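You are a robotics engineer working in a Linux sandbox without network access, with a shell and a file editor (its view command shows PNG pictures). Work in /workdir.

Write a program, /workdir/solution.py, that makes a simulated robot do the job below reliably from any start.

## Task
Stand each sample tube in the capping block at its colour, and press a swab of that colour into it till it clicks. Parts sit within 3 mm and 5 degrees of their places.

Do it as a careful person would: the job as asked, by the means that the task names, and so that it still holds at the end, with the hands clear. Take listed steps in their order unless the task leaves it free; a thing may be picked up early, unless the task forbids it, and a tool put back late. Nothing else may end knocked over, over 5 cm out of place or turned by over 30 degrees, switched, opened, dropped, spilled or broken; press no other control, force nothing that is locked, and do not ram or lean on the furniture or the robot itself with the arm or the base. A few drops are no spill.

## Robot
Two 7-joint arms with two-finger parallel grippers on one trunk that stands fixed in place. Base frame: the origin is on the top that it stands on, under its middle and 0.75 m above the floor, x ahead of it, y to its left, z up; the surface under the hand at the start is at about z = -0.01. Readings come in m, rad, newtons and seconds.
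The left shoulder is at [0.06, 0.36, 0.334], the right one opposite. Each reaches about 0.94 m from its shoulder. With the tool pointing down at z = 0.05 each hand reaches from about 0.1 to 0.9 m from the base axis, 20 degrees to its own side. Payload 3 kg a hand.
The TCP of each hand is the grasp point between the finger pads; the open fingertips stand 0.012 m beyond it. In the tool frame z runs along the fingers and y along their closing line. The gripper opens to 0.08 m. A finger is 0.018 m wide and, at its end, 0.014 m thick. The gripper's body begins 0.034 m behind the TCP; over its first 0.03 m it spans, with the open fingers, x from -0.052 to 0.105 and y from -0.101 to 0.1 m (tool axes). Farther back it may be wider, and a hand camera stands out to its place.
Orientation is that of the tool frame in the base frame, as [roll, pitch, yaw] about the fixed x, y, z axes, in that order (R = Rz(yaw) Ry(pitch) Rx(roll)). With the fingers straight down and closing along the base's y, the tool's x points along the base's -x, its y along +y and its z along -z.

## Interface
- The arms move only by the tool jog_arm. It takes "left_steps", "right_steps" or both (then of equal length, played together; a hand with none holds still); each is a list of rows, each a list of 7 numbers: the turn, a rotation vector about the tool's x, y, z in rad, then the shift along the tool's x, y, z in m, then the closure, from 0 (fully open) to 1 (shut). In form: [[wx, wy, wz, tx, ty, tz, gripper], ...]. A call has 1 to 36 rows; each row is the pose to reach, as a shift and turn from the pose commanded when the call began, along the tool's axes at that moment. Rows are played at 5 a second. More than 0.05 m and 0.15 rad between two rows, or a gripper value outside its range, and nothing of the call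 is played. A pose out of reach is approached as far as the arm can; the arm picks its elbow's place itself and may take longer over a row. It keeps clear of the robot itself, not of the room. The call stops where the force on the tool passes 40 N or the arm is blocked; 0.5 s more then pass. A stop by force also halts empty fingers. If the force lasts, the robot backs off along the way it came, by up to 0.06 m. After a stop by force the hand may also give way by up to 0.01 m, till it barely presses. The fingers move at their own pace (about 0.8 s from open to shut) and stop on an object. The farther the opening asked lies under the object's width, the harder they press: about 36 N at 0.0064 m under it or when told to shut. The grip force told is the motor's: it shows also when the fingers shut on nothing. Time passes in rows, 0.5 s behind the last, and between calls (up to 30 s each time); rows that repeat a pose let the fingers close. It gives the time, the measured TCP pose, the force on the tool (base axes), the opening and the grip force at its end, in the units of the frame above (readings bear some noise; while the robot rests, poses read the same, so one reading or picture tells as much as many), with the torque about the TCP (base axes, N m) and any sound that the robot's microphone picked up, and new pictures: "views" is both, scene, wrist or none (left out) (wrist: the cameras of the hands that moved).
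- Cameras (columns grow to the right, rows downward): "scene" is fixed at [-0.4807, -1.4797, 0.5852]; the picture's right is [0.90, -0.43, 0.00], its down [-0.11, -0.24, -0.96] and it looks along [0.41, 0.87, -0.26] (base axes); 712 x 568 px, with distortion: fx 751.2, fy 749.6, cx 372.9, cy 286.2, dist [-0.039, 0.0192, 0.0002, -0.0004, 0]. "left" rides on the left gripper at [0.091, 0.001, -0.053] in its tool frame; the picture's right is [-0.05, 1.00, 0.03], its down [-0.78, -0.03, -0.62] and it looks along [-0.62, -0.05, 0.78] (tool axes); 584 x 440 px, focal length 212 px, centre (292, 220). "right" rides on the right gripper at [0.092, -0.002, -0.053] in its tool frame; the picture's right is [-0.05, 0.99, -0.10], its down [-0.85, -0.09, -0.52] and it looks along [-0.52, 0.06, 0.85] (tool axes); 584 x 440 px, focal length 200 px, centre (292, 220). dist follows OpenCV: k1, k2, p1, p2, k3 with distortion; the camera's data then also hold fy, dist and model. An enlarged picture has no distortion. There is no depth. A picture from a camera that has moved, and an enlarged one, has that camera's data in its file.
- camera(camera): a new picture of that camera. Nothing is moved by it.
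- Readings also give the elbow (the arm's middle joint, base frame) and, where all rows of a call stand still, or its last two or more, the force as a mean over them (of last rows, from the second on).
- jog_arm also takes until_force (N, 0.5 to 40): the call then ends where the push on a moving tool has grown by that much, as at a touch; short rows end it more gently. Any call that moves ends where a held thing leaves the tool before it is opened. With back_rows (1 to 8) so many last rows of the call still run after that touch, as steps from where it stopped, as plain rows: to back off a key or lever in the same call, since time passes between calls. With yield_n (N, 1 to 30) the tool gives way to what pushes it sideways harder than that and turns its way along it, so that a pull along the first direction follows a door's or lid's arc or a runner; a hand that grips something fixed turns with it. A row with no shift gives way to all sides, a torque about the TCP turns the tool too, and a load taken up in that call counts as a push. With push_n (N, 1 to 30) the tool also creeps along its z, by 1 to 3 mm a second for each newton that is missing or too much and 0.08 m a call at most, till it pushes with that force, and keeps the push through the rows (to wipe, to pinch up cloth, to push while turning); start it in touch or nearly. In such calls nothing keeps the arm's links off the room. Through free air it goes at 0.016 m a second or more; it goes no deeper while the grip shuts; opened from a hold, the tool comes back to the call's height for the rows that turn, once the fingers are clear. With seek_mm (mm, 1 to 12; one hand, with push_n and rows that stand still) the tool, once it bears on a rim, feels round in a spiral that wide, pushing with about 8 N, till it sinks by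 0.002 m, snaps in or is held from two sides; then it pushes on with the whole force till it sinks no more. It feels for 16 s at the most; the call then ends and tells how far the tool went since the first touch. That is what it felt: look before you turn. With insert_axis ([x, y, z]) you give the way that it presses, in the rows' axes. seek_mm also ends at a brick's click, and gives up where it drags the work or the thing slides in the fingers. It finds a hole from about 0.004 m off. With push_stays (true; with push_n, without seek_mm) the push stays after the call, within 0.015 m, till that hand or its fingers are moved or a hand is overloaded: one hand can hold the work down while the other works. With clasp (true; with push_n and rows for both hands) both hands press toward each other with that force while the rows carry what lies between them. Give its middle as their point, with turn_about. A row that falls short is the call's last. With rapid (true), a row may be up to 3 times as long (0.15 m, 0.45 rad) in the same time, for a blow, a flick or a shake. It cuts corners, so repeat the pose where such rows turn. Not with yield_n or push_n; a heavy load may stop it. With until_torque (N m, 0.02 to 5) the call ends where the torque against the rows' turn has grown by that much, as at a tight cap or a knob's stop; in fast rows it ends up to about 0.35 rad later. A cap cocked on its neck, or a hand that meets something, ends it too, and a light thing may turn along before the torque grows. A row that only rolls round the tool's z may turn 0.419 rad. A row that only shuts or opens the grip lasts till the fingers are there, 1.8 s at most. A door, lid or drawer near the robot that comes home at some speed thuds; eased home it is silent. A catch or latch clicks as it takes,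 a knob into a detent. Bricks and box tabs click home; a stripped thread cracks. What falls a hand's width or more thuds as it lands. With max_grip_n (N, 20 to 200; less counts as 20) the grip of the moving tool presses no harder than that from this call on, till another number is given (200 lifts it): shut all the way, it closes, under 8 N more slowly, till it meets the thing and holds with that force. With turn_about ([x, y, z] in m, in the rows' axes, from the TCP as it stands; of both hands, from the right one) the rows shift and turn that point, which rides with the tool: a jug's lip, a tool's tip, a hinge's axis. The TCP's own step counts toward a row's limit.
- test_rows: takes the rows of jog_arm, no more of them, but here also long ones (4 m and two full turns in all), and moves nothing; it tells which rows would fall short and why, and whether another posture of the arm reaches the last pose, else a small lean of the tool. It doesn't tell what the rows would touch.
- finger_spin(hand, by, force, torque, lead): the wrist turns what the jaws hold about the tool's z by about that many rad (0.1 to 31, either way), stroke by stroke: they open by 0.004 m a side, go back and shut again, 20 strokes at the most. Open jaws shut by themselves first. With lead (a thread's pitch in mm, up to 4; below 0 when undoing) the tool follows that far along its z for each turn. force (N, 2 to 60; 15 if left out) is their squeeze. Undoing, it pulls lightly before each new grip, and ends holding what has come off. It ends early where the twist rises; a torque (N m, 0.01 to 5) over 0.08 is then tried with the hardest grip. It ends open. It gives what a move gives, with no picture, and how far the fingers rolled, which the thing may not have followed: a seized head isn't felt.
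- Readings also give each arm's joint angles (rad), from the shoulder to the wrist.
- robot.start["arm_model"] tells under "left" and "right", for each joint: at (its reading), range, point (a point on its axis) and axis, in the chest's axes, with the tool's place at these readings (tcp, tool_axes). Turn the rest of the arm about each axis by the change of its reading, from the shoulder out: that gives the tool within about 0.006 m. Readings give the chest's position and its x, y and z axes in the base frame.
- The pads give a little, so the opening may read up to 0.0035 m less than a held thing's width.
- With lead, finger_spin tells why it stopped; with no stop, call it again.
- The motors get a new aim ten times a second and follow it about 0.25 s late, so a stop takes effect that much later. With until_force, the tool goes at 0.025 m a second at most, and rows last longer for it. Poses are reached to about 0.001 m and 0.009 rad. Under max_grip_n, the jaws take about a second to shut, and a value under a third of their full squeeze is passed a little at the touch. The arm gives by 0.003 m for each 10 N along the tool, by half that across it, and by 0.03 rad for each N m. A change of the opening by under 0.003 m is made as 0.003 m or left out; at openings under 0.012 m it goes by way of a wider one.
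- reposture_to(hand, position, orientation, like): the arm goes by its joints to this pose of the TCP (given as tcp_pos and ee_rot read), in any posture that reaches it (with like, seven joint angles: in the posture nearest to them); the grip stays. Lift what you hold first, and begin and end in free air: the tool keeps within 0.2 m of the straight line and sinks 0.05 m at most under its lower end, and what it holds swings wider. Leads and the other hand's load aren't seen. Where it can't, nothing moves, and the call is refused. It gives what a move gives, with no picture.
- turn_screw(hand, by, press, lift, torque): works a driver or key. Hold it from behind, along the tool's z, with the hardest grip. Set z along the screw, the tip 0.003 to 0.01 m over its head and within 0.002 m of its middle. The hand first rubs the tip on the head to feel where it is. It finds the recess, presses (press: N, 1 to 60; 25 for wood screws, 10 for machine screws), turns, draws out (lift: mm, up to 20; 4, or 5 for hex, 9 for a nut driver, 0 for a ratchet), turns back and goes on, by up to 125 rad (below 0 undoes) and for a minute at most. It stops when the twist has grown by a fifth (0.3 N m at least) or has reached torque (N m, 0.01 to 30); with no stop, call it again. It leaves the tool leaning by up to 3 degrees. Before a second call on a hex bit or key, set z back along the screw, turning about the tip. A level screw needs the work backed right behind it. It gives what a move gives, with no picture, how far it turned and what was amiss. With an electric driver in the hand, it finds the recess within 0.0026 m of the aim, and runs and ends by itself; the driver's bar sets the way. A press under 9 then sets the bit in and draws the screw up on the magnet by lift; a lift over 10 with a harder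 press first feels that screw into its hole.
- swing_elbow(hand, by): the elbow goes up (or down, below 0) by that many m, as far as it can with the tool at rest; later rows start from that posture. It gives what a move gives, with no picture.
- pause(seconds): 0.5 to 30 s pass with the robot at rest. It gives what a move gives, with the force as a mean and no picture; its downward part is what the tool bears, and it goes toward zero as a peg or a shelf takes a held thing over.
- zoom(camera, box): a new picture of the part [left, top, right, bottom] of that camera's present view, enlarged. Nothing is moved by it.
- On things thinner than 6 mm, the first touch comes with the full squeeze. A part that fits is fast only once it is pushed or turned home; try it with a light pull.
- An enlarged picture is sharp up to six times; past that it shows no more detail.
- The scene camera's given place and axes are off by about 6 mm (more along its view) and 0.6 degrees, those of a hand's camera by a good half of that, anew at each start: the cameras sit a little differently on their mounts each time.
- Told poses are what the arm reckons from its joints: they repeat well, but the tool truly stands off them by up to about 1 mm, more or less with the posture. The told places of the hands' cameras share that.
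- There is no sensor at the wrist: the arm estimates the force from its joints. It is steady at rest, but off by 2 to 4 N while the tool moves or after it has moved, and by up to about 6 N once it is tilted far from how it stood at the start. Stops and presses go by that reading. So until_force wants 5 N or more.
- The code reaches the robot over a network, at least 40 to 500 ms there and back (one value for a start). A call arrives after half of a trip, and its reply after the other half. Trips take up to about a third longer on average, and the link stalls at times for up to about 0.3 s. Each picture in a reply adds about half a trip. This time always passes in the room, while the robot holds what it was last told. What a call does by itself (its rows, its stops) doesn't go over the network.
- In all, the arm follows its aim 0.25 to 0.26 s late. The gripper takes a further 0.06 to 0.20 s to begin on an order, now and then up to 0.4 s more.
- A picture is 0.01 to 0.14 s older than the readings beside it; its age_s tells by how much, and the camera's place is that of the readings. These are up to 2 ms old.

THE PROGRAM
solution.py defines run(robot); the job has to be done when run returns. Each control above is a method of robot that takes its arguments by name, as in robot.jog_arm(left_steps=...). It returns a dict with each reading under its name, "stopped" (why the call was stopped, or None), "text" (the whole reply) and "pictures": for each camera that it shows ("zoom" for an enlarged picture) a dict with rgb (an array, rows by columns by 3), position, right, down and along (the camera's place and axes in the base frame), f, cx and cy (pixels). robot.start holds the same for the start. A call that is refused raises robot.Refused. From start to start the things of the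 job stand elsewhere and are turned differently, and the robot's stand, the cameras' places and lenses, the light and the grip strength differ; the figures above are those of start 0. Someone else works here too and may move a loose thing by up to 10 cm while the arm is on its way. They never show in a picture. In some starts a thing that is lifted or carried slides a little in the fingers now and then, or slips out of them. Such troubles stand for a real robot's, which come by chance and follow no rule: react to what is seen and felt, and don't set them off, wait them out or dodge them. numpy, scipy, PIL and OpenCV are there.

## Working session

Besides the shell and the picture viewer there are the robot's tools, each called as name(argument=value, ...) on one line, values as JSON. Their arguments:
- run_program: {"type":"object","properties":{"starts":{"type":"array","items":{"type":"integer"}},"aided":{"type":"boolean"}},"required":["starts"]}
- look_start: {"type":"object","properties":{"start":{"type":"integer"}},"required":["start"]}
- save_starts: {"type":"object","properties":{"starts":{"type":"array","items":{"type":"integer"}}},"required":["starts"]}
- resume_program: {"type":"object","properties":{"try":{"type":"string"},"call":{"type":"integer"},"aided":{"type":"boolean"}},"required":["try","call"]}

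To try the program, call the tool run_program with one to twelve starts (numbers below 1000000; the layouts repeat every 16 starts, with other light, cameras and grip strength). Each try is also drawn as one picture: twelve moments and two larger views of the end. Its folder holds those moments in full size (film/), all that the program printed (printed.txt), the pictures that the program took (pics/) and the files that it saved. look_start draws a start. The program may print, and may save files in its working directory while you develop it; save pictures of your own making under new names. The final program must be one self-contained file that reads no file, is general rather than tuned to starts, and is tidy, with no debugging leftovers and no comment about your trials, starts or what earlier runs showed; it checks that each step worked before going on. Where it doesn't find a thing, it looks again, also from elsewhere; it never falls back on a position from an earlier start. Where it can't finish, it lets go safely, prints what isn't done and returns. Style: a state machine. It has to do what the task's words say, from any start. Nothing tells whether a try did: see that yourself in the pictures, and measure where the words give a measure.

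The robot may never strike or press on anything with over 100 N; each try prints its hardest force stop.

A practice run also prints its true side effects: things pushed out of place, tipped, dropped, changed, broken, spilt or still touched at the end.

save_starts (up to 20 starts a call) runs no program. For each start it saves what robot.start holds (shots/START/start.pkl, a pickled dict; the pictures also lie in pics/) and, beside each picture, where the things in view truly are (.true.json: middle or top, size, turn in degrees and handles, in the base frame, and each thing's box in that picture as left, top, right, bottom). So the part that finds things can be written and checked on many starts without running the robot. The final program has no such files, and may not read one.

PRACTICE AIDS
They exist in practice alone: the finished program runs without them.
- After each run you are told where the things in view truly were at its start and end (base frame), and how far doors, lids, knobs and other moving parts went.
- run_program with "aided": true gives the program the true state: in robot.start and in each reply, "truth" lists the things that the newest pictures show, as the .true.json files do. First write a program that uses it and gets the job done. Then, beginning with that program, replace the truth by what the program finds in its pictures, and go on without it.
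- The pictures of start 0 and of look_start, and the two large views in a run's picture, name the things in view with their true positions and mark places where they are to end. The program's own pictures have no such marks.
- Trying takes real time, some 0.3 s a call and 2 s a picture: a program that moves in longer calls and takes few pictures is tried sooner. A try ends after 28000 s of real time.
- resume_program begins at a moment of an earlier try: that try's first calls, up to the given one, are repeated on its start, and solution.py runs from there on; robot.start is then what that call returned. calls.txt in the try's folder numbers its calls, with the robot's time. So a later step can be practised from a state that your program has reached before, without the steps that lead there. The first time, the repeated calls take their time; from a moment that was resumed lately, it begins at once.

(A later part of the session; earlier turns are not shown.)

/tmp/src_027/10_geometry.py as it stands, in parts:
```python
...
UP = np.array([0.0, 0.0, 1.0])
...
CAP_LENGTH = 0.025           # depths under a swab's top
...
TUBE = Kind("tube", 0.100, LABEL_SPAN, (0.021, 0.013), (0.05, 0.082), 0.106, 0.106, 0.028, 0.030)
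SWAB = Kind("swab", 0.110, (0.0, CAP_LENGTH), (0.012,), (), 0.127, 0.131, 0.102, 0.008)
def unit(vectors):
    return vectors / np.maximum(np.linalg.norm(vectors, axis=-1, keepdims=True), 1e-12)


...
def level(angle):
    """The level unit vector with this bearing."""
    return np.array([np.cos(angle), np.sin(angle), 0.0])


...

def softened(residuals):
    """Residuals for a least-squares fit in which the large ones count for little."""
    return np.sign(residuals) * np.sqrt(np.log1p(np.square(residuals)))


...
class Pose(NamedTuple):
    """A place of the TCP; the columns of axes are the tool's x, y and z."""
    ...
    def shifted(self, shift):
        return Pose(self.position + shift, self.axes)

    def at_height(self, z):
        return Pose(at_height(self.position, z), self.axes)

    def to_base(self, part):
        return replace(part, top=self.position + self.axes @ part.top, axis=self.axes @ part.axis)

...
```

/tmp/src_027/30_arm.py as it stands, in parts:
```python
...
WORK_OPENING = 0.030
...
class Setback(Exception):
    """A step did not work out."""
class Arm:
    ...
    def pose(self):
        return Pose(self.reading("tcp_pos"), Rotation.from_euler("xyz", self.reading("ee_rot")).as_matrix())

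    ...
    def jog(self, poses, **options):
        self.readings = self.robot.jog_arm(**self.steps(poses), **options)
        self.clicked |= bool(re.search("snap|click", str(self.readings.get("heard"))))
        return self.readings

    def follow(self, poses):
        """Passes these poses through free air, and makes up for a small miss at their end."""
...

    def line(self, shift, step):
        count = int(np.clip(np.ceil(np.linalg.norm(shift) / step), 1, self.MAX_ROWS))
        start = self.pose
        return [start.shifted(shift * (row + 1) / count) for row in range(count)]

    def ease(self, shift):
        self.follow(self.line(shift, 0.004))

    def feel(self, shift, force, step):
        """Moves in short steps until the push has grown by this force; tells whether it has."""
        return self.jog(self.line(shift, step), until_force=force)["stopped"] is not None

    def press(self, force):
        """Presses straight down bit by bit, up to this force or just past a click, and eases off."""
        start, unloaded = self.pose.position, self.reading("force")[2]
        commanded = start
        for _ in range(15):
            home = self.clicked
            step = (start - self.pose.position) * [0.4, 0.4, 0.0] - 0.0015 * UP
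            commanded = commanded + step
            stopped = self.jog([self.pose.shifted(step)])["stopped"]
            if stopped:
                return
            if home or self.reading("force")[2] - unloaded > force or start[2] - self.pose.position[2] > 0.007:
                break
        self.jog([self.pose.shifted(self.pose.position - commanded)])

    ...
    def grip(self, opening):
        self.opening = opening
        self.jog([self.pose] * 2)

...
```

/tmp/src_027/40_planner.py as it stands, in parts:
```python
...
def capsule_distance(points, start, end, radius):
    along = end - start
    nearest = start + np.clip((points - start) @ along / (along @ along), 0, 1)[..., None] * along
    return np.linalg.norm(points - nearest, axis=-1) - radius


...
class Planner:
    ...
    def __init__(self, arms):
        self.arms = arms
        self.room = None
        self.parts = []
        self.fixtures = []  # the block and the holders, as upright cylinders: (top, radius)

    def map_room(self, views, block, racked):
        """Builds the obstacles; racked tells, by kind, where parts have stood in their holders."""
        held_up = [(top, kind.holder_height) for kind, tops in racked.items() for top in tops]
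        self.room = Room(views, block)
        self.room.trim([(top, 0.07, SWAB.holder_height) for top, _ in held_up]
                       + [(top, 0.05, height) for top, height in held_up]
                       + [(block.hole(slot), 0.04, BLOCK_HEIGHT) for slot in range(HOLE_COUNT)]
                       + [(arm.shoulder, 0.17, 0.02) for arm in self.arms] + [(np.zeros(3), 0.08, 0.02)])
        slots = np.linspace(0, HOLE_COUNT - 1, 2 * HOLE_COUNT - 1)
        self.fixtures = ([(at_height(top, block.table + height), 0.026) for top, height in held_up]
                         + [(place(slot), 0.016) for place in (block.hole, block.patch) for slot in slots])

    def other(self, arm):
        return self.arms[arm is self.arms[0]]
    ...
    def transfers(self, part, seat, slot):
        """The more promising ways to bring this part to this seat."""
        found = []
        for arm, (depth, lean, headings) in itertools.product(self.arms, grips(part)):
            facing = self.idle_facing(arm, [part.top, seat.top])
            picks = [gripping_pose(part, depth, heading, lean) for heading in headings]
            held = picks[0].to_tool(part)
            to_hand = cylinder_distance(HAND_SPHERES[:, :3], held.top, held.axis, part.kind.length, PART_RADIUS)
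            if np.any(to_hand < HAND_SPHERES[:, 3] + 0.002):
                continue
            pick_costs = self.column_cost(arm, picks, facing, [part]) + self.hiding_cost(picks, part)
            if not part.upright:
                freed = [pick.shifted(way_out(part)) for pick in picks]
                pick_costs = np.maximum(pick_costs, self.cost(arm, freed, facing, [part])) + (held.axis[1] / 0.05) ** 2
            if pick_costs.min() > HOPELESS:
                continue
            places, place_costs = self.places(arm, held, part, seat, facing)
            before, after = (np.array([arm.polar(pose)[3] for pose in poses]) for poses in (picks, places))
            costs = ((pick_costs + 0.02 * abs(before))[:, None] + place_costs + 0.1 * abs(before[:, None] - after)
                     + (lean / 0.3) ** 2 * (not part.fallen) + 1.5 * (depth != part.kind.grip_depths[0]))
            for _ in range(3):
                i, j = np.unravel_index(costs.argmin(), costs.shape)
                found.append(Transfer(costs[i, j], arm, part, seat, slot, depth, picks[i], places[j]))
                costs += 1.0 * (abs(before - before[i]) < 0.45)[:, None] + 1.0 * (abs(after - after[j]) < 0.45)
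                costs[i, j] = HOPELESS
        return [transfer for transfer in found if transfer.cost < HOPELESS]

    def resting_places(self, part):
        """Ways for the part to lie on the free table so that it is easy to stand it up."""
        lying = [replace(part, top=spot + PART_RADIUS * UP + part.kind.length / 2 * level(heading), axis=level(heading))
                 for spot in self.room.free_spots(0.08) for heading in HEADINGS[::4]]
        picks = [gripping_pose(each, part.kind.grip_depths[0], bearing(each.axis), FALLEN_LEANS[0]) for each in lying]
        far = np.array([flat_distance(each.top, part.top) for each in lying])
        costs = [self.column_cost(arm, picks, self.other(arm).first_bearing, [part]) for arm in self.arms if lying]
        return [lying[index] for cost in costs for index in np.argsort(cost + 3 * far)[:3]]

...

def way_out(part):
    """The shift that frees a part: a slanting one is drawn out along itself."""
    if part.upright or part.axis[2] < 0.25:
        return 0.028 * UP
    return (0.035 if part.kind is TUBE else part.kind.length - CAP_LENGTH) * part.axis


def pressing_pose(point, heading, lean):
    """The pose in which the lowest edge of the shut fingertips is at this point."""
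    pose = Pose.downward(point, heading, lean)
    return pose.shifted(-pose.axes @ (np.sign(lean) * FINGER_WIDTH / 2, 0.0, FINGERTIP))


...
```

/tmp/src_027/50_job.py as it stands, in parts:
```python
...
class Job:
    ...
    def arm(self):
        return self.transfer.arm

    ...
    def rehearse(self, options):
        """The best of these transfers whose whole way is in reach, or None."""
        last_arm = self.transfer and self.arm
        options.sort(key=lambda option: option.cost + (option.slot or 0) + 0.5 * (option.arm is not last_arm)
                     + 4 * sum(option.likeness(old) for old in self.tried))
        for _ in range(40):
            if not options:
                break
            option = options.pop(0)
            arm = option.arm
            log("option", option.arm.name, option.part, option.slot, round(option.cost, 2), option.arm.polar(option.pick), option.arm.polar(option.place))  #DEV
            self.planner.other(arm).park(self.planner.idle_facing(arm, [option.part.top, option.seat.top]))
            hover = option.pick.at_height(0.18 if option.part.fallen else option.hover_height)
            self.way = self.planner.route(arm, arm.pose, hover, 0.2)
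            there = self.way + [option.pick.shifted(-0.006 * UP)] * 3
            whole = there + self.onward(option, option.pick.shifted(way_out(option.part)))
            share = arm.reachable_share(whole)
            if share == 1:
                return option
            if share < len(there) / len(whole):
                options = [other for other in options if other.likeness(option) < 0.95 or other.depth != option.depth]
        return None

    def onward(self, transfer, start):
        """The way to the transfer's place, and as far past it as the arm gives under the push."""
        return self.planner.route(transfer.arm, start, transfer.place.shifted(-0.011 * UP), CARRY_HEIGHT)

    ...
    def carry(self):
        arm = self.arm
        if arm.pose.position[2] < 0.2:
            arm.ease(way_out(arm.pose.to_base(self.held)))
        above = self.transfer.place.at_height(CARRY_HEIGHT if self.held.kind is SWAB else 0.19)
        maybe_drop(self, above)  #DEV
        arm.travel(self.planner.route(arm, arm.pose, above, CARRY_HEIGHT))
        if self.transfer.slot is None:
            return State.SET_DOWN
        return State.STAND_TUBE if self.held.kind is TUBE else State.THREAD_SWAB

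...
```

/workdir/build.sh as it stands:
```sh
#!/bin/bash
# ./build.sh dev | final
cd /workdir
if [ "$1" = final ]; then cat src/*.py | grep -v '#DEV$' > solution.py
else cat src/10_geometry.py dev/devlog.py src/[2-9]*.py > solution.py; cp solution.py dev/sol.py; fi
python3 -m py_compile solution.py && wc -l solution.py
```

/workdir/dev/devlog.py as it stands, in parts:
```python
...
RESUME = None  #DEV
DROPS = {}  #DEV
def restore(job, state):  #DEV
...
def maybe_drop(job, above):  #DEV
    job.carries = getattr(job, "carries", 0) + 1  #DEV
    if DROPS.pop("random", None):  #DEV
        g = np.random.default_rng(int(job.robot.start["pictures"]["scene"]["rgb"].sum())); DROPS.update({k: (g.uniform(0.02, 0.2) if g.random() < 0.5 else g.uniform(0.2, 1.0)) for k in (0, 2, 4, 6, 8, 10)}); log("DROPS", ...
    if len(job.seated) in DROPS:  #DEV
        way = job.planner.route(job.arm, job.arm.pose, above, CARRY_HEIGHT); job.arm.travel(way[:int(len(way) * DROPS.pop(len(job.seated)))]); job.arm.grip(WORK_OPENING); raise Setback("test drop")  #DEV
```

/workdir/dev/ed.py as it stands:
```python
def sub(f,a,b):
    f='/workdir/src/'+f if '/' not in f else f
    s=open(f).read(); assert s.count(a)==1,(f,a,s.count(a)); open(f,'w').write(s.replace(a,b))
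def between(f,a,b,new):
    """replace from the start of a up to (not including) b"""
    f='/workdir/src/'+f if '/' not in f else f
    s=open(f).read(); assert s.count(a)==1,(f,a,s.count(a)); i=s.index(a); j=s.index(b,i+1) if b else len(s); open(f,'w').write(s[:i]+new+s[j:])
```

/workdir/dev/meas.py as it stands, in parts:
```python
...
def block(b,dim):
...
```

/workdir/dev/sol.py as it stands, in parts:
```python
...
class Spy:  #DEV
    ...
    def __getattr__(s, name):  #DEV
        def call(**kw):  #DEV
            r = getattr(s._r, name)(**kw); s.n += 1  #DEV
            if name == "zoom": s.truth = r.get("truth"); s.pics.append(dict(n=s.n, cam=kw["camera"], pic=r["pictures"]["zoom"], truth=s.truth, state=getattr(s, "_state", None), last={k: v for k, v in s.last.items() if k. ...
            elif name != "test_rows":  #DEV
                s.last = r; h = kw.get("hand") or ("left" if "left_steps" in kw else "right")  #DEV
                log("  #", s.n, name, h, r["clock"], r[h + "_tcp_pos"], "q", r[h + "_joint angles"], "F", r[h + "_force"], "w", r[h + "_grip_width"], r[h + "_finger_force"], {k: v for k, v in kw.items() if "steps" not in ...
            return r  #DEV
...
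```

View /workdir/runs/027_start123/film.png

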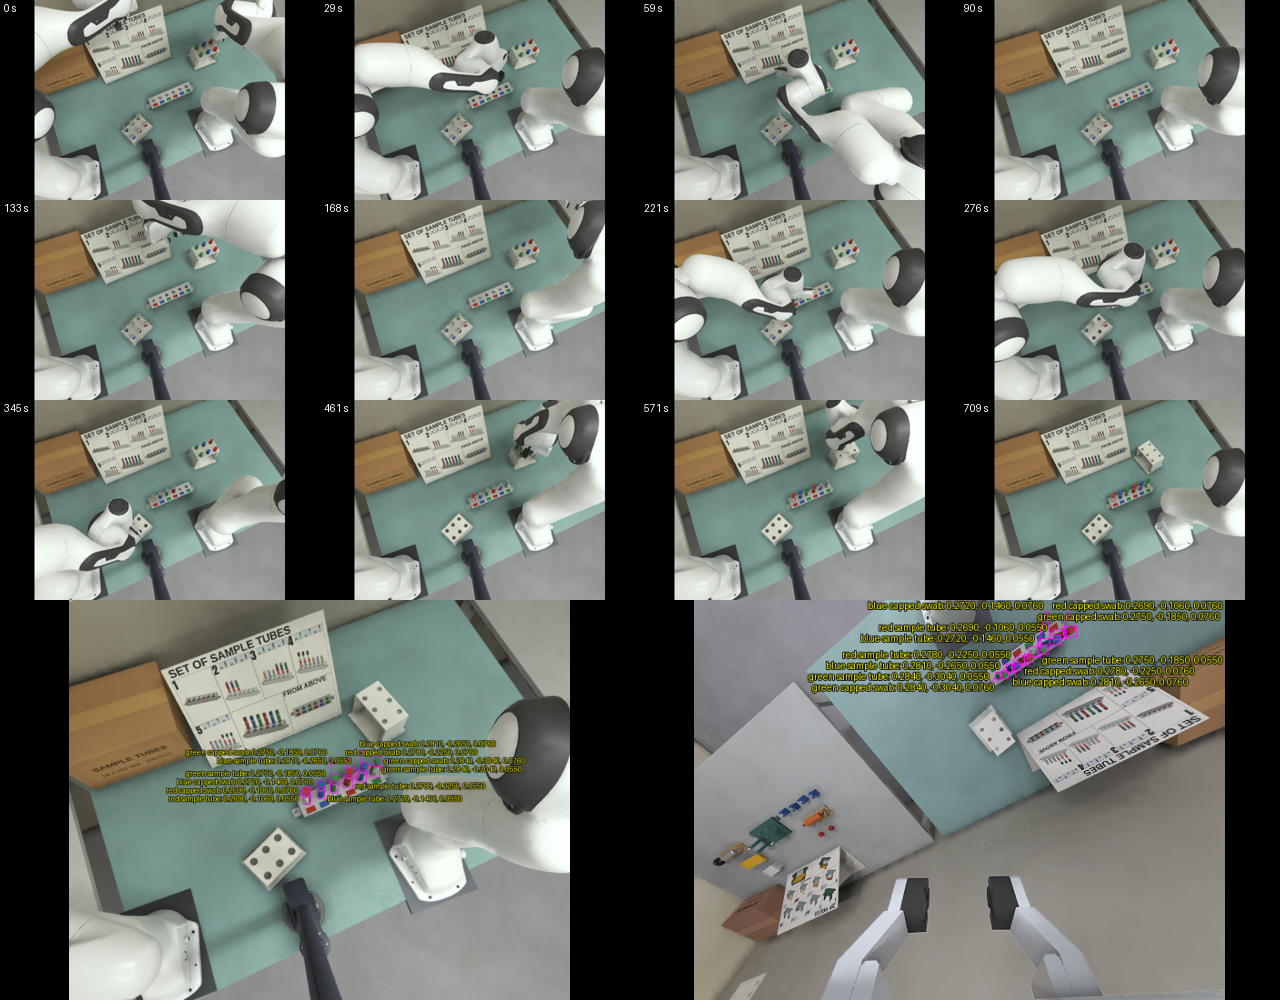

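```bash
cd /workdir && ls runs/027_start123/film runs/027_start123/pics | tr '\n' ' '; tail -130 runs/027_start123/calls.txt | tr '\n' ';' | sed 's/ s / /g; s/jog_arm/j/g; s/test_rows/t/g'
```

```text
runs/027_start123/film: 00_0s.png 01_29s.png 02_59s.png 03_90s.png 04_133s.png 05_168s.png 06_221s.png 07_276s.png 08_345s.png 09_461s.png 10_571s.png 11_709s.png  runs/027_start123/pics: 000_left.json 000_left.png 000_right.json 000_right.png 000_scene.json 000_scene.png 003_zoom.json 003_zoom.png 009_zoom.json 009_zoom.png 014_zoom.json 014_zoom.png 018_zoom.json 018_zoom.png 022_zoom.json 022_zoom.png 029_zoom.json 029_zoom.png 034_zoom.json 034_zoom.png 047_zoom.json 047_zoom.png 051_zoom.json 051_zoom.png 058_zoom.json 058_zoom.png 062_zoom.json 062_zoom.png 073_zoom.json 073_zoom.png 074_zoom.json 074_zoom.png 075_zoom.json 075_zoom.png 076_zoom.json 076_zoom.png 079_zoom.json 079_zoom.png 080_zoom.json 080_zoom.png 081_zoom.json 081_zoom.png 082_zoom.json 082_zoom.png 083_zoom.json 083_zoom.png 084_zoom.json 084_zoom.png 085_zoom.json 085_zoom.png 091_zoom.json 091_zoom.png 092_zoom.json 092_zoom.png 093_zoom.json 093_zoom.png 094_zoom.json 094_zoom.png 095_zoom.json 095_zoom.png 096_zoom.json 096_zoom.png 100_zoom.json 100_zoom.png 101_zoom.json 101_zoom.png 102_zoom.json 102_zoom.png 103_zoom.json 103_zoom.png 104_zoom.json 104_zoom.png 105_zoom.json 105_zoom.png 106_zoom.json 106_zoom.png 113_zoom.json 113_zoom.png 114_zoom.json 114_zoom.png 115_zoom.json 115_zoom.png 116_zoom.json 116_zoom.png 117_zoom.json 117_zoom.png 120_zoom.json 120_zoom.png 121_zoom.json 121_zoom.png 122_zoom.json 122_zoom.png 123_zoom.json 123_zoom.png 124_zoom.json 124_zoom.png 125_zoom.json 125_zoom.png 126_zoom.json 126_zoom.png 130_zoom.json 130_zoom.png 131_zoom.json 131_zoom.png 132_zoom.json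 132_zoom.png 138_zoom.json 138_zoom.png 139_zoom.json 139_zoom.png 140_zoom.json 140_zoom.png 141_zoom.json 141_zoom.png 142_zoom.json 142_zoom.png 143_zoom.json 143_zoom.png 144_zoom.json 144_zoom.png 148_zoom.json 148_zoom.png 149_zoom.json 149_zoom.png 150_zoom.json 150_zoom.png 151_zoom.json 151_zoom.png 152_zoom.json 152_zoom.png 153_zoom.json 153_zoom.png 157_zoom.json 157_zoom.png 158_zoom.json 158_zoom.png 159_zoom.json 159_zoom.png 160_zoom.json 160_zoom.png 168_zoom.json 168_zoom.png 176_zoom.json 176_zoom.png 179_zoom.json 179_zoom.png 184_zoom.json 184_zoom.png 190_zoom.json 190_zoom.png 196_zoom.json 196_zoom.png 198_zoom.json 198_zoom.png 202_zoom.json 202_zoom.png 206_zoom.json 206_zoom.png 211_zoom.json 211_zoom.png 215_zoom.json 215_zoom.png 219_zoom.json 219_zoom.png 227_zoom.json 227_zoom.png 236_zoom.json 236_zoom.png 239_zoom.json 239_zoom.png 241_zoom.json 241_zoom.png 246_zoom.json 246_zoom.png 249_zoom.json 249_zoom.png 259_zoom.json 259_zoom.png 262_zoom.json 262_zoom.png 264_zoom.json 264_zoom.png 269_zoom.json 269_zoom.png 275_zoom.json 275_zoom.png 281_zoom.json 281_zoom.png 286_zoom.json 286_zoom.png 290_zoom.json 290_zoom.png 296_zoom.json 296_zoom.png 302_zoom.json 302_zoom.png 306_zoom.json 306_zoom.png 316_zoom.json 316_zoom.png 320_zoom.json 320_zoom.png 327_zoom.json 327_zoom.png 330_zoom.json 330_zoom.png 343_zoom.json 343_zoom.png 346_zoom.json 346_zoom.png 352_zoom.json 352_zoom.png 356_zoom.json 356_zoom.png 364_zoom.json 364_zoom.png 367_zoom.json 367_zoom.png 373_zoom.json 373_zoom.png 377_zoom.json 377_zoom.png 387_zoom.json 387_zoom.png 390_zoom.json 390_zoom.png 398_zoom.json 398_zoom.png 401_zoom.json 401_zoom.png 411_zoom.json 411_zoom.png 414_zoom.json 414_zoom.png 426_zoom.json 426_zoom.png 427_zoom.json 427_zoom.png 428_zoom.json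 428_zoom.png 431_zoom.json 431_zoom.png 432_zoom.json 432_zoom.png 433_zoom.json 433_zoom.png 434_zoom.json 434_zoom.png 435_zoom.json 435_zoom.png 436_zoom.json 436_zoom.png 437_zoom.json 437_zoom.png 442_zoom.json 442_zoom.png 443_zoom.json 443_zoom.png 444_zoom.json 444_zoom.png 445_zoom.json 445_zoom.png 446_zoom.json 446_zoom.png 449_zoom.json 449_zoom.png 450_zoom.json 450_zoom.png 451_zoom.json 451_zoom.png 452_zoom.json 452_zoom.png 453_zoom.json 453_zoom.png 454_zoom.json 454_zoom.png 462_zoom.json 462_zoom.png 468_zoom.json 468_zoom.png 471_zoom.json 471_zoom.png 478_zoom.json 478_zoom.png 482_zoom.json 482_zoom.png 483_zoom.json 483_zoom.png 484_zoom.json 484_zoom.png 485_zoom.json 485_zoom.png 486_zoom.json 486_zoom.png 487_zoom.json 487_zoom.png 317 517.0 j;318 517.8 j;319 518.5 j;320 519.3 j;321 520.1 j;322 521.7 j;323 522.7 j;324 522.8 zoom;325 524.8 t;326 529.4 j;327 529.5 zoom;328 530.5 j;329 532.7 j;330 533.9 j;331 535.9 j;332 540.3 j;333 540.4 zoom;334 541.3 j;335 547.1 j;336 547.2 zoom;337 550.4 j;338 551.2 j;339 552.0 j;340 552.8 j;341 553.6 j;342 554.4 j;343 555.1 j;344 556.5 j;345 557.5 j;346 557.6 zoom;347 559.1 t;348 563.1 j;349 563.2 zoom;350 564.2 j;351 565.0 j;352 567.1 j;353 568.5 j;354 570.5 j;355 574.3 j;356 574.4 zoom;357 575.4 j;358 581.2 j;359 581.3 zoom;360 584.9 j;361 585.7 j;362 586.5 j;363 587.2 j;364 588.0 j;365 588.8 j;366 589.6 j;367 590.8 j;368 591.8 j;369 591.9 zoom;370 592.8 t;371 596.4 j;372 596.5 zoom;373 598.8 j;374 600.2 j;375 602.2 j;376 603.6 j;377 605.0 j;378 605.1 t;379 610.5 j;380 611.8 reposture_to;381 612.0 t;382 615.8 j;383 615.8 zoom;384 616.0 zoom;385 616.1 zoom;386 616.3 t;387 618.9 j;388 619.0 zoom;389 619.2 zoom;390 619.3 zoom;391 619.5 zoom;392 619.6 zoom;393 619.8 zoom;394 619.9 zoom;395 620.1 t;396 625.7 j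;397 625.8 t;398 629.4 j;399 629.5 zoom;400 629.6 zoom;401 629.8 zoom;402 629.9 zoom;403 630.1 zoom;404 630.3 t;405 633.0 j;406 633.1 zoom;407 633.3 zoom;408 633.5 zoom;409 633.6 zoom;410 633.8 zoom;411 633.9 zoom;412 648.3 t;413 651.3 j;414 654.9 j;415 657.5 j;416 658.8 swing_elbow;417 660.4 j;418 660.5 zoom;419 662.9 j;420 664.1 j;421 669.1 j;422 673.3 j;423 674.7 j;424 674.8 zoom;425 675.8 j;426 681.6 j;427 681.7 zoom;428 685.2 j;429 686.0 j;430 686.8 j;431 688.2 j;432 689.2 j;433 689.3 zoom;434 689.6 t;435 694.6 j;436 695.7 swing_elbow;437 695.8 zoom;438 696.0 zoom;439 696.3 zoom;440 696.6 zoom;441 696.9 zoom;442 697.1 zoom;443 697.4 t;444 703.0 j;445 707.4 j;446 708.5 reposture_to;
```

```bash
cd /workdir && python3 - <<'E'
import cv2, numpy as np, json
d='runs/027_start123/pics/'
ids=[148,157,387,411,414,442,449,450,451,462,468,478]
ims=[]
for i in ids:
    im=cv2.imread(f'{d}{i:03d}_zoom.png'); j=json.load(open(f'{d}{i:03d}_zoom.json'))
    print(i,{k:(np.round(v,3).tolist() if not isinstance(v,(str,dict)) else v) for k,v in j.items() if k in('position','f','along')})
    im=cv2.resize(im,(438,330)); cv2.putText(im,str(i),(3,16),0,0.6,(0,255,255),2); ims.append(im)
cv2.imwrite('pics/r.png',np.vstack([np.hstack(ims[k:k+4]) for k in range(0,12,4)]))
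E
```

```text
148 {'position': [0.17, -0.346, 0.444], 'along': [0.065, 0.053, -0.996], 'f': 213.2}
157 {'position': [0.376, -0.588, 0.445], 'along': [0.082, -0.008, -0.997], 'f': 213.2}
387 {'position': [0.247, -0.291, 0.232], 'along': [0.097, 0.238, -0.966], 'f': 1064.3}
411 {'position': [0.266, -0.326, 0.241], 'along': [0.005, 0.128, -0.992], 'f': 1064.3}
414 {'position': [0.427, -0.468, 0.243], 'along': [-0.035, 0.021, -0.999], 'f': 1066.1}
442 {'position': [0.304, -0.483, 0.444], 'along': [0.077, 0.002, -0.997], 'f': 213.2}
449 {'position': [0.347, -0.262, 0.443], 'along': [0.06, 0.06, -0.996], 'f': 213.2}
450 {'position': [0.347, -0.262, 0.443], 'along': [0.059, 0.06, -0.996], 'f': 795.1}
451 {'position': [0.347, -0.262, 0.443], 'along': [0.059, 0.061, -0.996], 'f': 1064.3}
462 {'position': [0.509, -0.417, 0.21], 'along': [-0.49, -0.073, -0.869], 'f': 841.4}
468 {'position': [0.336, -0.383, 0.217], 'along': [-0.532, 0.846, -0.04], 'f': 236.9}
478 {'position': [0.338, -0.384, 0.112], 'along': [-0.533, 0.846, -0.032], 'f': 605.3}
```

View /workdir/pics/r.png

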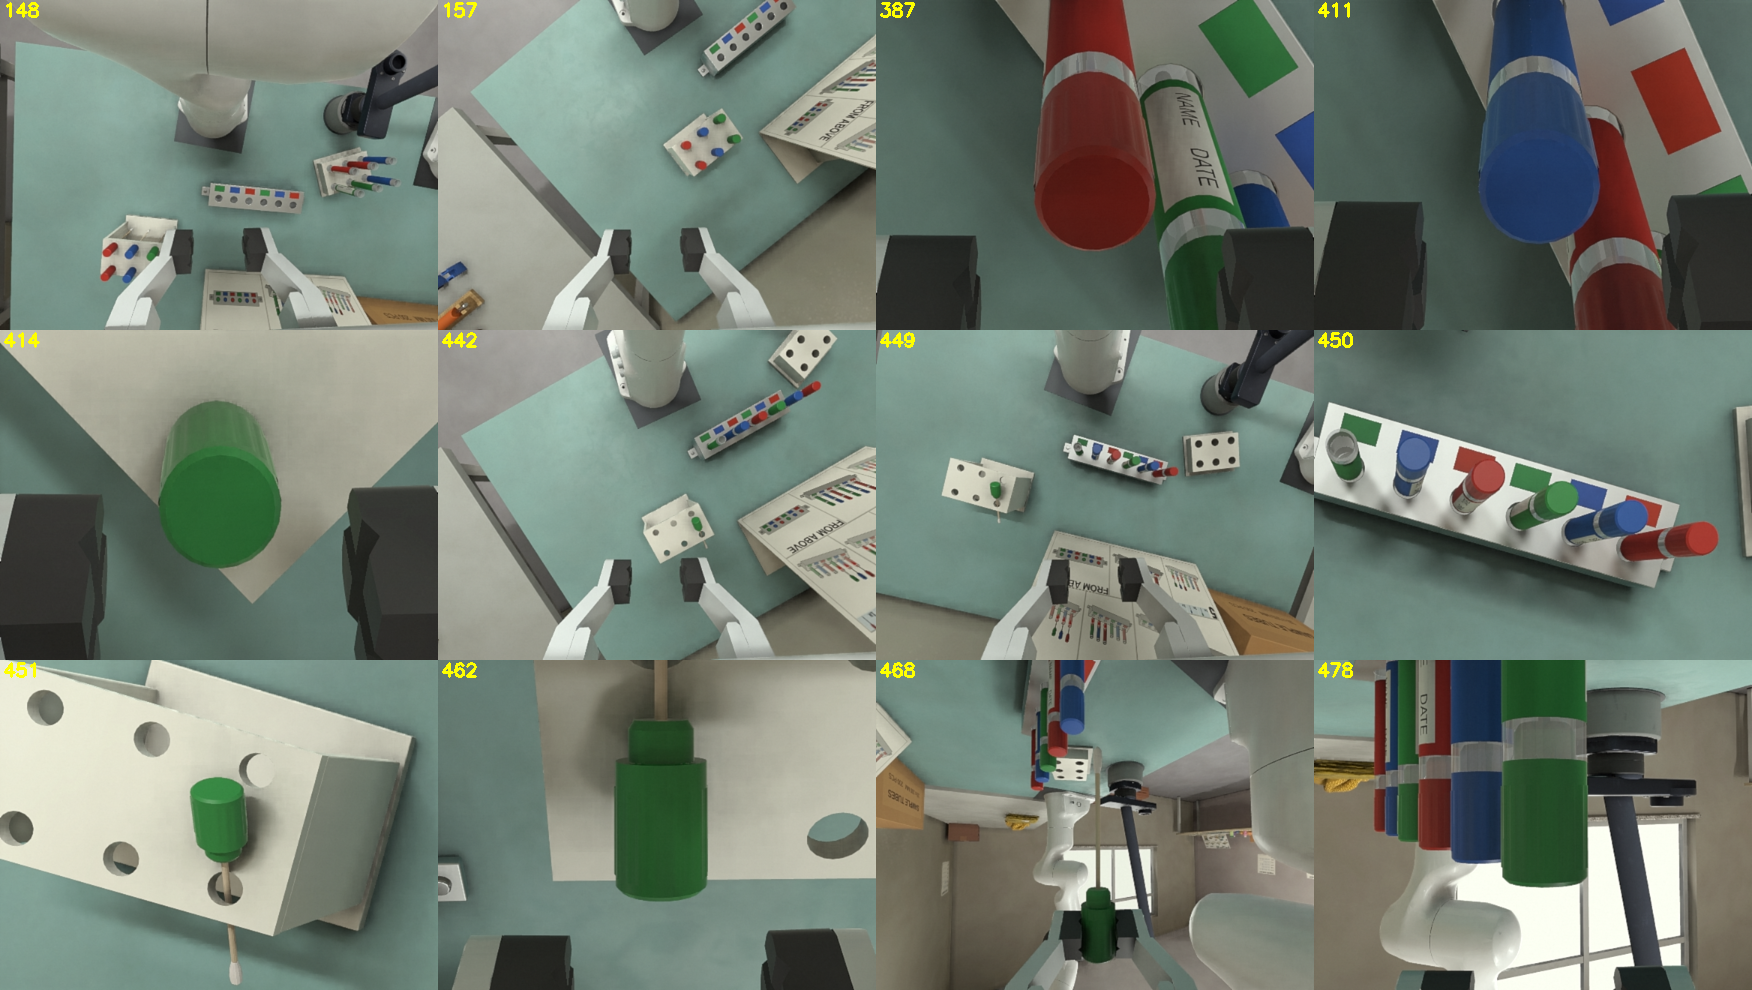

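```bash
cd /workdir && python3 - <<'E'
import cv2, numpy as np, json
d='runs/027_start123/'
def ortho(i,z=0.101):
    im=cv2.imread(f'{d}pics/{i:03d}_zoom.png'); j=json.load(open(f'{d}pics/{i:03d}_zoom.json'))
    A=np.array([j['right'],j['down'],j['along']]); xs=np.linspace(0.6,0.3,400); ys=np.linspace(-0.3,-0.6,400)
    G=np.stack([*np.meshgrid(xs,ys,indexing='ij'),np.full((400,400),z)],-1); L=(G-j['position'])@A.T
    px=(np.array([j['cx'],j['cy']])+j['f']*L[...,:2]/L[...,2:]).astype(np.float32)
    o=cv2.remap(im,px[...,0],px[...,1],1)
    for x,y in [(.408,-.516),(.457,-.469),(.403,-.428),(.46,-.513),(.405,-.472),(.455,-.426)]:
        cv2.circle(o,(int((-0.3-y)/0.3*400),int((0.6-x)/0.3*400)),3,(0,255,255),-1)
    cv2.putText(o,str(i),(3,16),0,0.6,(0,255,255),2); return o
a=np.hstack([ortho(i) for i in (157,442,449)])
f=[cv2.imread(d+'film/'+n) for n in ('03_90s.png','10_571s.png','11_709s.png')]
print(f[0].shape)
h,w=f[0].shape[:2]
b=np.hstack([cv2.resize(x[int(.08*h):int(.6*h),int(.4*w):int(.82*w)],(400,400)) for x in f])
cv2.imwrite('pics/r.png',np.vstack([a,b]))
E
```

```text
(400, 640, 3)
```

View /workdir/pics/r.png

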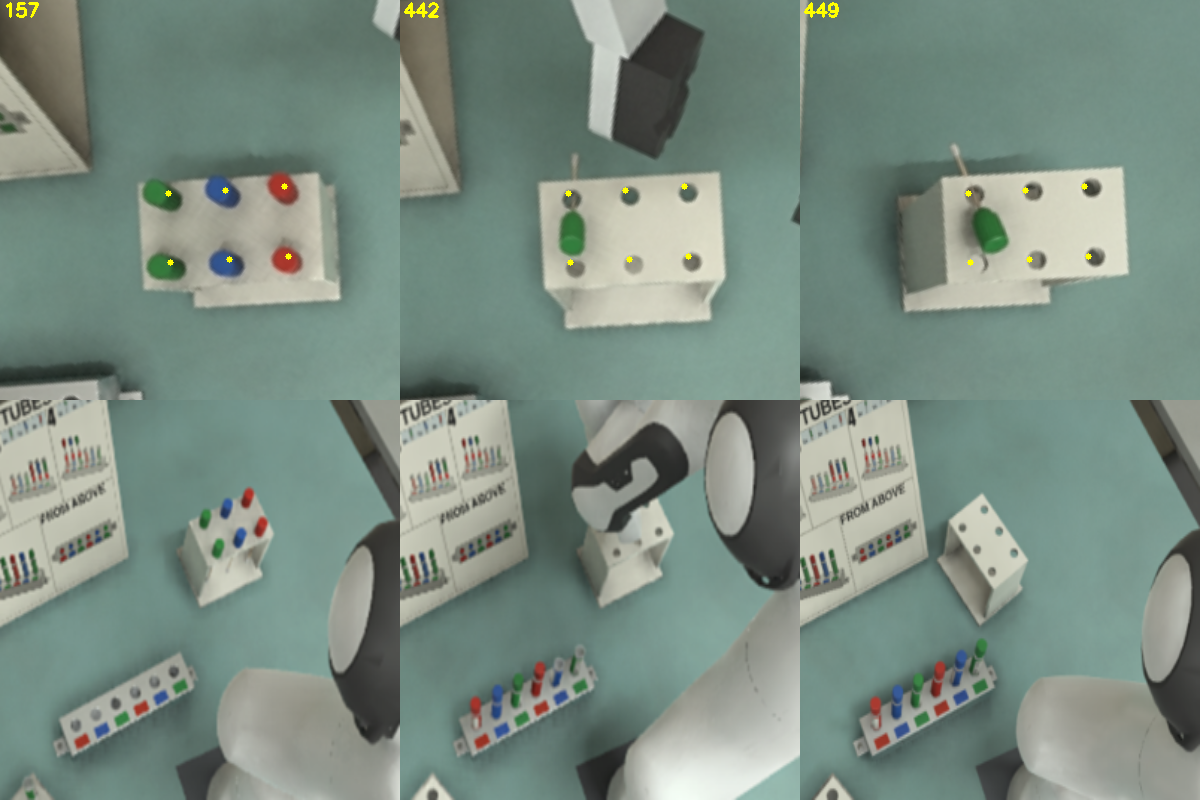

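```bash
cd /workdir && cat dev/resume.py; cat > solution.py <<'E'
import numpy as np
def run(robot):
    print({k:v for k,v in robot.start.items() if k.startswith('right_') or k in('stopped','heard')})
    for cam in ('scene','right'):
        r=robot.camera(camera=cam)
        for t in r['truth']:
            if 'holder' in t['name'] or 'green capped' in t['name']: print(cam,{k:v for k,v in t.items() if k not in('box',)})
E
```

```text
"""resume.py RUN CALL [STATE]: builds solution.py that goes on from the snapshot at that call"""
import sys,pickle,base64,zlib,subprocess
subprocess.run(['/workdir/build.sh','dev'])
L=pickle.load(open(f'/workdir/runs/{sys.argv[1]}/log.pkl','rb')); ex=L['extra']
d=dict([s for s in ex['snaps'] if s['n']<=int(sys.argv[2])][-1]); d['room']=ex['rooms'][d['nroom']-1].tolist() if d['nroom'] else None
if len(sys.argv)>3: d['state']=sys.argv[3]
print('call',d['n'],d['state'])
s=open('/workdir/solution.py').read().replace('RESUME = None','RESUME = '+repr(base64.b64encode(zlib.compress(pickle.dumps(d)))))
open('/workdir/solution.py','w').write(s)
```

resume_program(try="027_start123", call=420, aided=true)

```text
start 123: the program ran to its end; ended at 664 s after 2 calls; force stops 0; side effects: sample swab is still touched; picture: runs/028_start123/film.png
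truly, at the start (base frame, m): red sample tube middle [0.155, -0.021, 0.055], turned 91.0 degrees; blue sample tube middle [0.116, 0.058, 0.055], turned 115.0 degrees; green sample tube middle [0.201, 0.002, 0.055], turned -14.0 degrees; red sample tube middle [0.135, 0.018, 0.055], turned -138.0 degrees; blue sample tube middle [0.162, 0.081, 0.055], turned 161.0 degrees; green sample tube middle [0.182, 0.041, 0.055], turned -91.0 degrees; red capped swab middle [0.408, -0.516, 0.071], turned -87.0 degrees; blue capped swab middle [0.457, -0.469, 0.071], turned -139.0 degrees; green capped swab middle [0.403, -0.428, 0.071], turned 136.0 degrees; red capped swab middle [0.46, -0.513, 0.071], turned 51.0 degrees; blue capped swab middle [0.405, -0.472, 0.071], turned -87.0 degrees; green capped swab middle [0.455, -0.426, 0.071], turned -10.0 degrees; white swab holder middle [0.431, -0.471, 0.05], turned -87.0 degrees; leaflet middle [0.581, -0.084, 0.132], turned -85.0 degrees; taped carton of sample tubes middle [0.631, 0.303, 0.079], turned -89.0 degrees
truly, at the end (base frame, m): red sample tube middle [0.278, -0.225, 0.055], turned 91.0 degrees; blue sample tube middle [0.272, -0.146, 0.055], turned 115.0 degrees; green sample tube middle [0.275, -0.185, 0.055], turned -24.0 degrees; red sample tube middle [0.269, -0.106, 0.055], turned -128.0 degrees; blue sample tube middle [0.281, -0.265, 0.055], turned 163.0 degrees; green sample tube middle [0.284, -0.305, 0.055], turned -91.0 degrees; red capped swab middle [0.278, -0.225, 0.076], turned -27.0 degrees; blue capped swab middle [0.281, -0.265, 0.076], turned -140.0 degrees; green capped swab middle [0.275, -0.185, 0.076], turned -173.0 degrees; red capped swab middle [0.269, -0.106, 0.076], turned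 121.0 degrees; blue capped swab middle [0.272, -0.146, 0.076], turned 25.0 degrees; green capped swab middle [0.459, -0.426, 0.096], turned -36.0 degrees; white swab holder middle [0.431, -0.471, 0.05], turned -87.0 degrees; leaflet middle [0.581, -0.084, 0.132], turned -85.0 degrees
{'stopped': None, 'right_tcp_pos': [0.4217, -0.4283, 0.1222], 'right_ee_rot': [3.14, -0.003, 0.068], 'right_force': [1.6, -1.4, -0.6], 'right_mean force': [1.73, -1.4, -0.65], 'right_ft_torque': [0.21, 0.12, 0.13], 'right_grip_width': 0.0169, 'right_finger_force': 31.2, 'right_joint angles': [0.173, -0.075, -0.377, 2.831, -0.075, 0.377, -3.342], 'right_elbow': [0.1169, -0.3811, 0.655]}
scene {'name': 'green capped swab', 'centre': [0.275, -0.185, 0.076], 'size': [0.018, 0.018, 0.11], 'yaw': -173.0, 'tilt': 0, 'foot_top_z': [0.021, 0.131]}
scene {'name': 'green capped swab', 'centre': [0.459, -0.426, 0.096], 'size': [0.018, 0.018, 0.11], 'yaw': -36.0, 'tilt': 60, 'foot_top_z': [0.058, 0.134]}
scene {'name': 'white swab holder', 'centre': [0.431, -0.471, 0.05], 'size': [0.14, 0.11, 0.102], 'yaw': -87.0, 'tilt': 0, 'foot_top_z': [-0.001, 0.101]}
right {'name': 'green capped swab', 'centre': [0.275, -0.185, 0.076], 'size': [0.018, 0.018, 0.11], 'yaw': -173.0, 'tilt': 0, 'foot_top_z': [0.021, 0.131]}
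right {'name': 'green capped swab', 'centre': [0.459, -0.426, 0.096], 'size': [0.018, 0.018, 0.11], 'yaw': -36.0, 'tilt': 60, 'foot_top_z': [0.058, 0.134]}
right {'name': 'white swab holder', 'centre': [0.431, -0.471, 0.05], 'size': [0.14, 0.11, 0.102], 'yaw': -87.0, 'tilt': 0, 'foot_top_z': [-0.001, 0.101]}
```

```bash
cd /workdir && cat > solution.py <<'E'
import numpy as np, cv2
from scipy.spatial.transform import Rotation as R
def run(robot):
    r=robot.start; ims=[]
    axis=np.array([-np.sin(np.radians(60)),-0.05,0.5]); axis/=np.linalg.norm(axis)
    def go(shift,n,label):
        nonlocal r
        A=R.from_euler('xyz',r['right_ee_rot']).as_matrix()
        r=robot.jog_arm(right_steps=[[0,0,0,*map(float,(shift*(k+1)/n)@A),1] for k in range(n)])
        z=robot.zoom(camera='right',box=[117,60,467,380]); im=z['pictures']['zoom']['rgb'][...,::-1].copy()
        T={t['name']:t for t in z['truth'] if ('swab holder' in t['name']) or ('green capped' in t['name'] and t['centre'][0]>0.29)}
        print(label,r['right_tcp_pos'],r['right_force'],r['stopped'],[(t['centre'],t['yaw'],t['tilt']) for t in T.values()])
        im=cv2.resize(im,(350,264)); cv2.putText(im,label,(3,16),0,0.6,(0,255,255),2); ims.append(im)
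    for k in range(7): go(axis*0.085/7,3,f'a{k}')
    for k in range(5): go(np.array([0,0,0.02]),2,f'u{k}')
    cv2.imwrite('sheet.png',np.vstack([np.hstack(ims[k:k+4]) for k in range(0,12,4)]))
E
```

```text
(no output)
```

resume_program(try="027_start123", call=420, aided=true)

```text
start 123: the program ran to its end; ended at 679 s after 24 calls; force stops 0; side effects: swab holder tipped; sample swab is still touched; picture: runs/029_start123/film.png
truly, at the start (base frame, m): red sample tube middle [0.155, -0.021, 0.055], turned 91.0 degrees; blue sample tube middle [0.116, 0.058, 0.055], turned 115.0 degrees; green sample tube middle [0.201, 0.002, 0.055], turned -14.0 degrees; red sample tube middle [0.135, 0.018, 0.055], turned -138.0 degrees; blue sample tube middle [0.162, 0.081, 0.055], turned 161.0 degrees; green sample tube middle [0.182, 0.041, 0.055], turned -91.0 degrees; red capped swab middle [0.408, -0.516, 0.071], turned -87.0 degrees; blue capped swab middle [0.457, -0.469, 0.071], turned -139.0 degrees; green capped swab middle [0.403, -0.428, 0.071], turned 136.0 degrees; red capped swab middle [0.46, -0.513, 0.071], turned 51.0 degrees; blue capped swab middle [0.405, -0.472, 0.071], turned -87.0 degrees; green capped swab middle [0.455, -0.426, 0.071], turned -10.0 degrees; white swab holder middle [0.431, -0.471, 0.05], turned -87.0 degrees; leaflet middle [0.581, -0.084, 0.132], turned -85.0 degrees; taped carton of sample tubes middle [0.631, 0.303, 0.079], turned -89.0 degrees
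truly, at the end (base frame, m): red sample tube middle [0.278, -0.225, 0.055], turned 91.0 degrees; blue sample tube middle [0.272, -0.146, 0.055], turned 115.0 degrees; green sample tube middle [0.275, -0.185, 0.055], turned -24.0 degrees; red sample tube middle [0.269, -0.106, 0.055], turned -128.0 degrees; blue sample tube middle [0.281, -0.265, 0.055], turned 163.0 degrees; green sample tube middle [0.284, -0.305, 0.055], turned -91.0 degrees; red capped swab middle [0.278, -0.225, 0.076], turned -27.0 degrees; blue capped swab middle [0.281, -0.265, 0.076], turned -140.0 degrees; green capped swab middle [0.275, -0.185, 0.076], turned -173.0 degrees; red capped swab middle [0.269, -0.106, 0.076], turned 121.0 degrees; blue capped swab middle [0.272, -0.146, 0.076], turned 25.0 degrees; green capped swab middle [0.384, -0.43, 0.239], turned -36.0 degrees; white swab holder middle [0.401, -0.436, 0.161], turned -63.0 degrees
a0 [0.4107, -0.429, 0.1278] [0.1, -0.6, -3.0] None [([0.448, -0.427, 0.102], -36.0, 59), ([0.428, -0.47, 0.052], -86.0, 1)]
a1 [0.4005, -0.4292, 0.1336] [2.8, 0.2, -2.2] None [([0.438, -0.427, 0.108], -36.0, 59), ([0.424, -0.47, 0.054], -84.0, 4)]
a2 [0.3895, -0.43, 0.1403] [2.7, 0.6, -2.4] None [([0.427, -0.428, 0.114], -36.0, 59), ([0.419, -0.469, 0.058], -82.0, 7)]
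a3 [0.3792, -0.431, 0.1469] [2.2, -0.2, -3.2] None [([0.417, -0.429, 0.121], -36.0, 59), ([0.414, -0.468, 0.061], -79.0, 9)]
a4 [0.369, -0.4311, 0.1524] [1.8, -1.0, -2.4] None [([0.406, -0.429, 0.126], -36.0, 59), ([0.408, -0.467, 0.064], -76.0, 11)]
a5 [0.3581, -0.4317, 0.1584] [1.8, -0.5, -2.8] None [([0.395, -0.429, 0.132], -36.0, 59), ([0.402, -0.466, 0.068], -72.0, 14)]
a6 [0.3477, -0.4331, 0.1651] [2.3, -0.4, -3.6] None [([0.385, -0.43, 0.139], -36.0, 59), ([0.395, -0.465, 0.072], -66.0, 17)]
u0 [0.3472, -0.4328, 0.1855] [2.2, -0.2, -1.4] None [([0.384, -0.43, 0.159], -36.0, 59), ([0.398, -0.452, 0.086], -66.0, 28)]
u1 [0.3471, -0.4329, 0.2047] [1.1, -1.6, -3.9] None [([0.384, -0.43, 0.179], -36.0, 59), ([0.4, -0.439, 0.102], -64.0, 40)]
u2 [0.3477, -0.4331, 0.2253] [3.0, -0.4, -3.0] None [([0.385, -0.431, 0.199], -36.0, 59), ([0.401, -0.435, 0.122], -63.0, 43)]
u3 [0.3474, -0.4323, 0.2456] [-1.3, -0.3, -3.3] None [([0.384, -0.43, 0.219], -36.0, 59), ([0.401, -0.436, 0.142], -63.0, 42)]
u4 [0.3474, -0.4326, 0.265] [2.4, -0.6, -3.7] None [([0.384, -0.43, 0.239], -36.0, 59), ([0.401, -0.436, 0.161], -63.0, 42)]
```

```bash
cd /workdir && grep -l "left the tool" runs/*/printed.txt | head -20; grep -h "left the tool" runs/*/printed.txt | cut -c1-100 | sort | uniq -c; grep -n "way_out\|\.ease(\|def ease" src/*.py
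python3 - <<'E'
import sys; sys.path.insert(0,'dev')
from ed import *
sub('10_geometry.py','''    def at_height(self, z):
        return Pose(at_height(self.position, z), self.axes)
''','''    def turned(self, turn, pivot):
        matrix = Rotation.from_rotvec(turn).as_matrix()
        return Pose(pivot + matrix @ (self.position - pivot), matrix @ self.axes)

    def at_height(self, z):
        return Pose(at_height(self.position, z), self.axes)
''')
between('30_arm.py','    def line(self, shift, step):','    def press(self, force):','''    def feel(self, shift, force, step):
        """Moves in short steps until the push has grown by this force; tells whether it has."""
        count = int(np.clip(np.ceil(np.linalg.norm(shift) / step), 1, self.MAX_ROWS))
        poses = [self.pose.shifted(part) for part in portions(shift, count)]
        return self.jog(poses, until_force=force)["stopped"] is not None

''')
sub('10_geometry.py','''def softened(residuals):''','''def portions(whole, count):
    """So many evenly growing portions, of which the last is the whole."""
    return [whole * (index + 1) / count for index in range(count)]


def softened(residuals):''')
sub('30_arm.py','[self.pose.shifted(part) for part in portions(shift, count)]','[self.pose.shifted(portion) for portion in portions(shift, count)]')
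between('40_planner.py','def way_out(part):','def pressing_pose','')
sub('40_planner.py','''        self.fixtures = []  # the block and the holders, as upright cylinders: (top, radius)
''','''        self.fixtures = []  # the block and the holders, as upright cylinders: (top, radius)
        self.swab_holes = []
''')
sub('40_planner.py','''for place in (block.hole, block.patch) for slot in slots])
''','''for place in (block.hole, block.patch) for slot in slots])
        self.swab_holes = [at_height(top, block.table + SWAB.holder_height - 0.002) for top in racked[SWAB]]
''')
sub('40_planner.py','''freed = [pick.shifted(way_out(part)) for pick in picks]''','''freed = [self.way_out(part, pick)[-1] for pick in picks]''')
sub('40_planner.py','''    def resting_places(self, part):''','''    def way_out(self, part, pick):
        """Poses that free the part, gripped in this pose, from what it stands in or rests on."""
        poses, shift = [pick], 0.028 * UP
        if not part.upright and part.axis[2] > 0.25:
            holes = [hole for hole in self.swab_holes if capsule_distance(hole, part.top, part.foot, 0.008) < 0]
            if holes and part.fallen:
                # A slanting stick jams in its hole and would take the holder along: right it first.
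                righting = part.tilt * unit(np.cross(part.axis, UP))
                poses += [pick.turned(turn, holes[0]) for turn in portions(righting, 20)]
            else:
                shift = (0.035 if part.kind is TUBE else part.kind.length - CAP_LENGTH) * part.axis
        return poses[1:] + [poses[-1].shifted(way) for way in portions(shift, round(np.linalg.norm(shift) / 0.004))]

    def resting_places(self, part):''')
sub('50_job.py','''            whole = there + self.onward(option, option.pick.shifted(way_out(option.part)))
''','''            freed = self.planner.way_out(option.part, option.pick)
            whole = there + freed[::4] + self.onward(option, freed[-1])
''')
sub('50_job.py','''            arm.ease(way_out(arm.pose.to_base(self.held)))''','''            arm.follow(self.planner.way_out(arm.pose.to_base(self.held), arm.pose))''')
E
./build.sh dev
```

```text
runs/017_start3/printed.txt
runs/018_start38/printed.txt
runs/027_start123/printed.txt
      1 CARRY: stopped in row 5 (right hand): the held thing left the tool; the commanded pose is now the me
      2 CARRY: stopped in row 7 (right hand): the held thing left the tool; the commanded pose is now the me
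src/30_arm.py:166:    def ease(self, shift):
src/40_planner.py:225:                freed = [pick.shifted(way_out(part)) for pick in picks]
src/40_planner.py:295:def way_out(part):
src/50_job.py:279:            whole = there + self.onward(option, option.pick.shifted(way_out(option.part)))
src/50_job.py:334:            arm.ease(way_out(arm.pose.to_base(self.held)))
1978 solution.py
```

```bash
cd /workdir && python3 - <<'E'
import sys; sys.path.insert(0,'dev')
from ed import *
sub('/workdir/dev/devlog.py','''    if len(job.seated) in DROPS:  #DEV
''','''    if DROPS.get(len(job.seated)) == "lean":  #DEV
        DROPS.pop(len(job.seated)); g = np.random.default_rng(int(job.robot.start["pictures"]["scene"]["rgb"].sum()) + job.carries); p = job.arm.pose; hole = at_height(job.transfer.part.top, job.block.table + 0.1)  #DEV
        job.arm.follow([p.turned(t, hole) for t in portions(0.22 * level(g.uniform(0, 6.28)), 5)]); job.arm.grip(WORK_OPENING); job.arm.jog([p.shifted(0.01 * UP), p.shifted(0.03 * UP)]); raise Setback("test lean")  #DEV
    if len(job.seated) in DROPS:  #DEV
''')
sub('/workdir/dev/devlog.py','''job.arm.jog([p.shifted(0.01 * UP), p.shifted(0.03 * UP)])''','''job.arm.jog([job.arm.pose.shifted(0.01 * UP), job.arm.pose.shifted(0.03 * UP)]); job.arm.jog([Pose(job.arm.pose.position, Rotation.from_matrix([job.arm.pose.axes, p.axes]).mean().as_matrix()), Pose(job.arm.pose.position, p.axes)])''')
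sub('/workdir/dev/devlog.py','DROPS = {}  #DEV','DROPS = {7: "lean", 9: "lean", 11: "lean"}  #DEV')
E
./build.sh dev
```

```text
1981 solution.py
```

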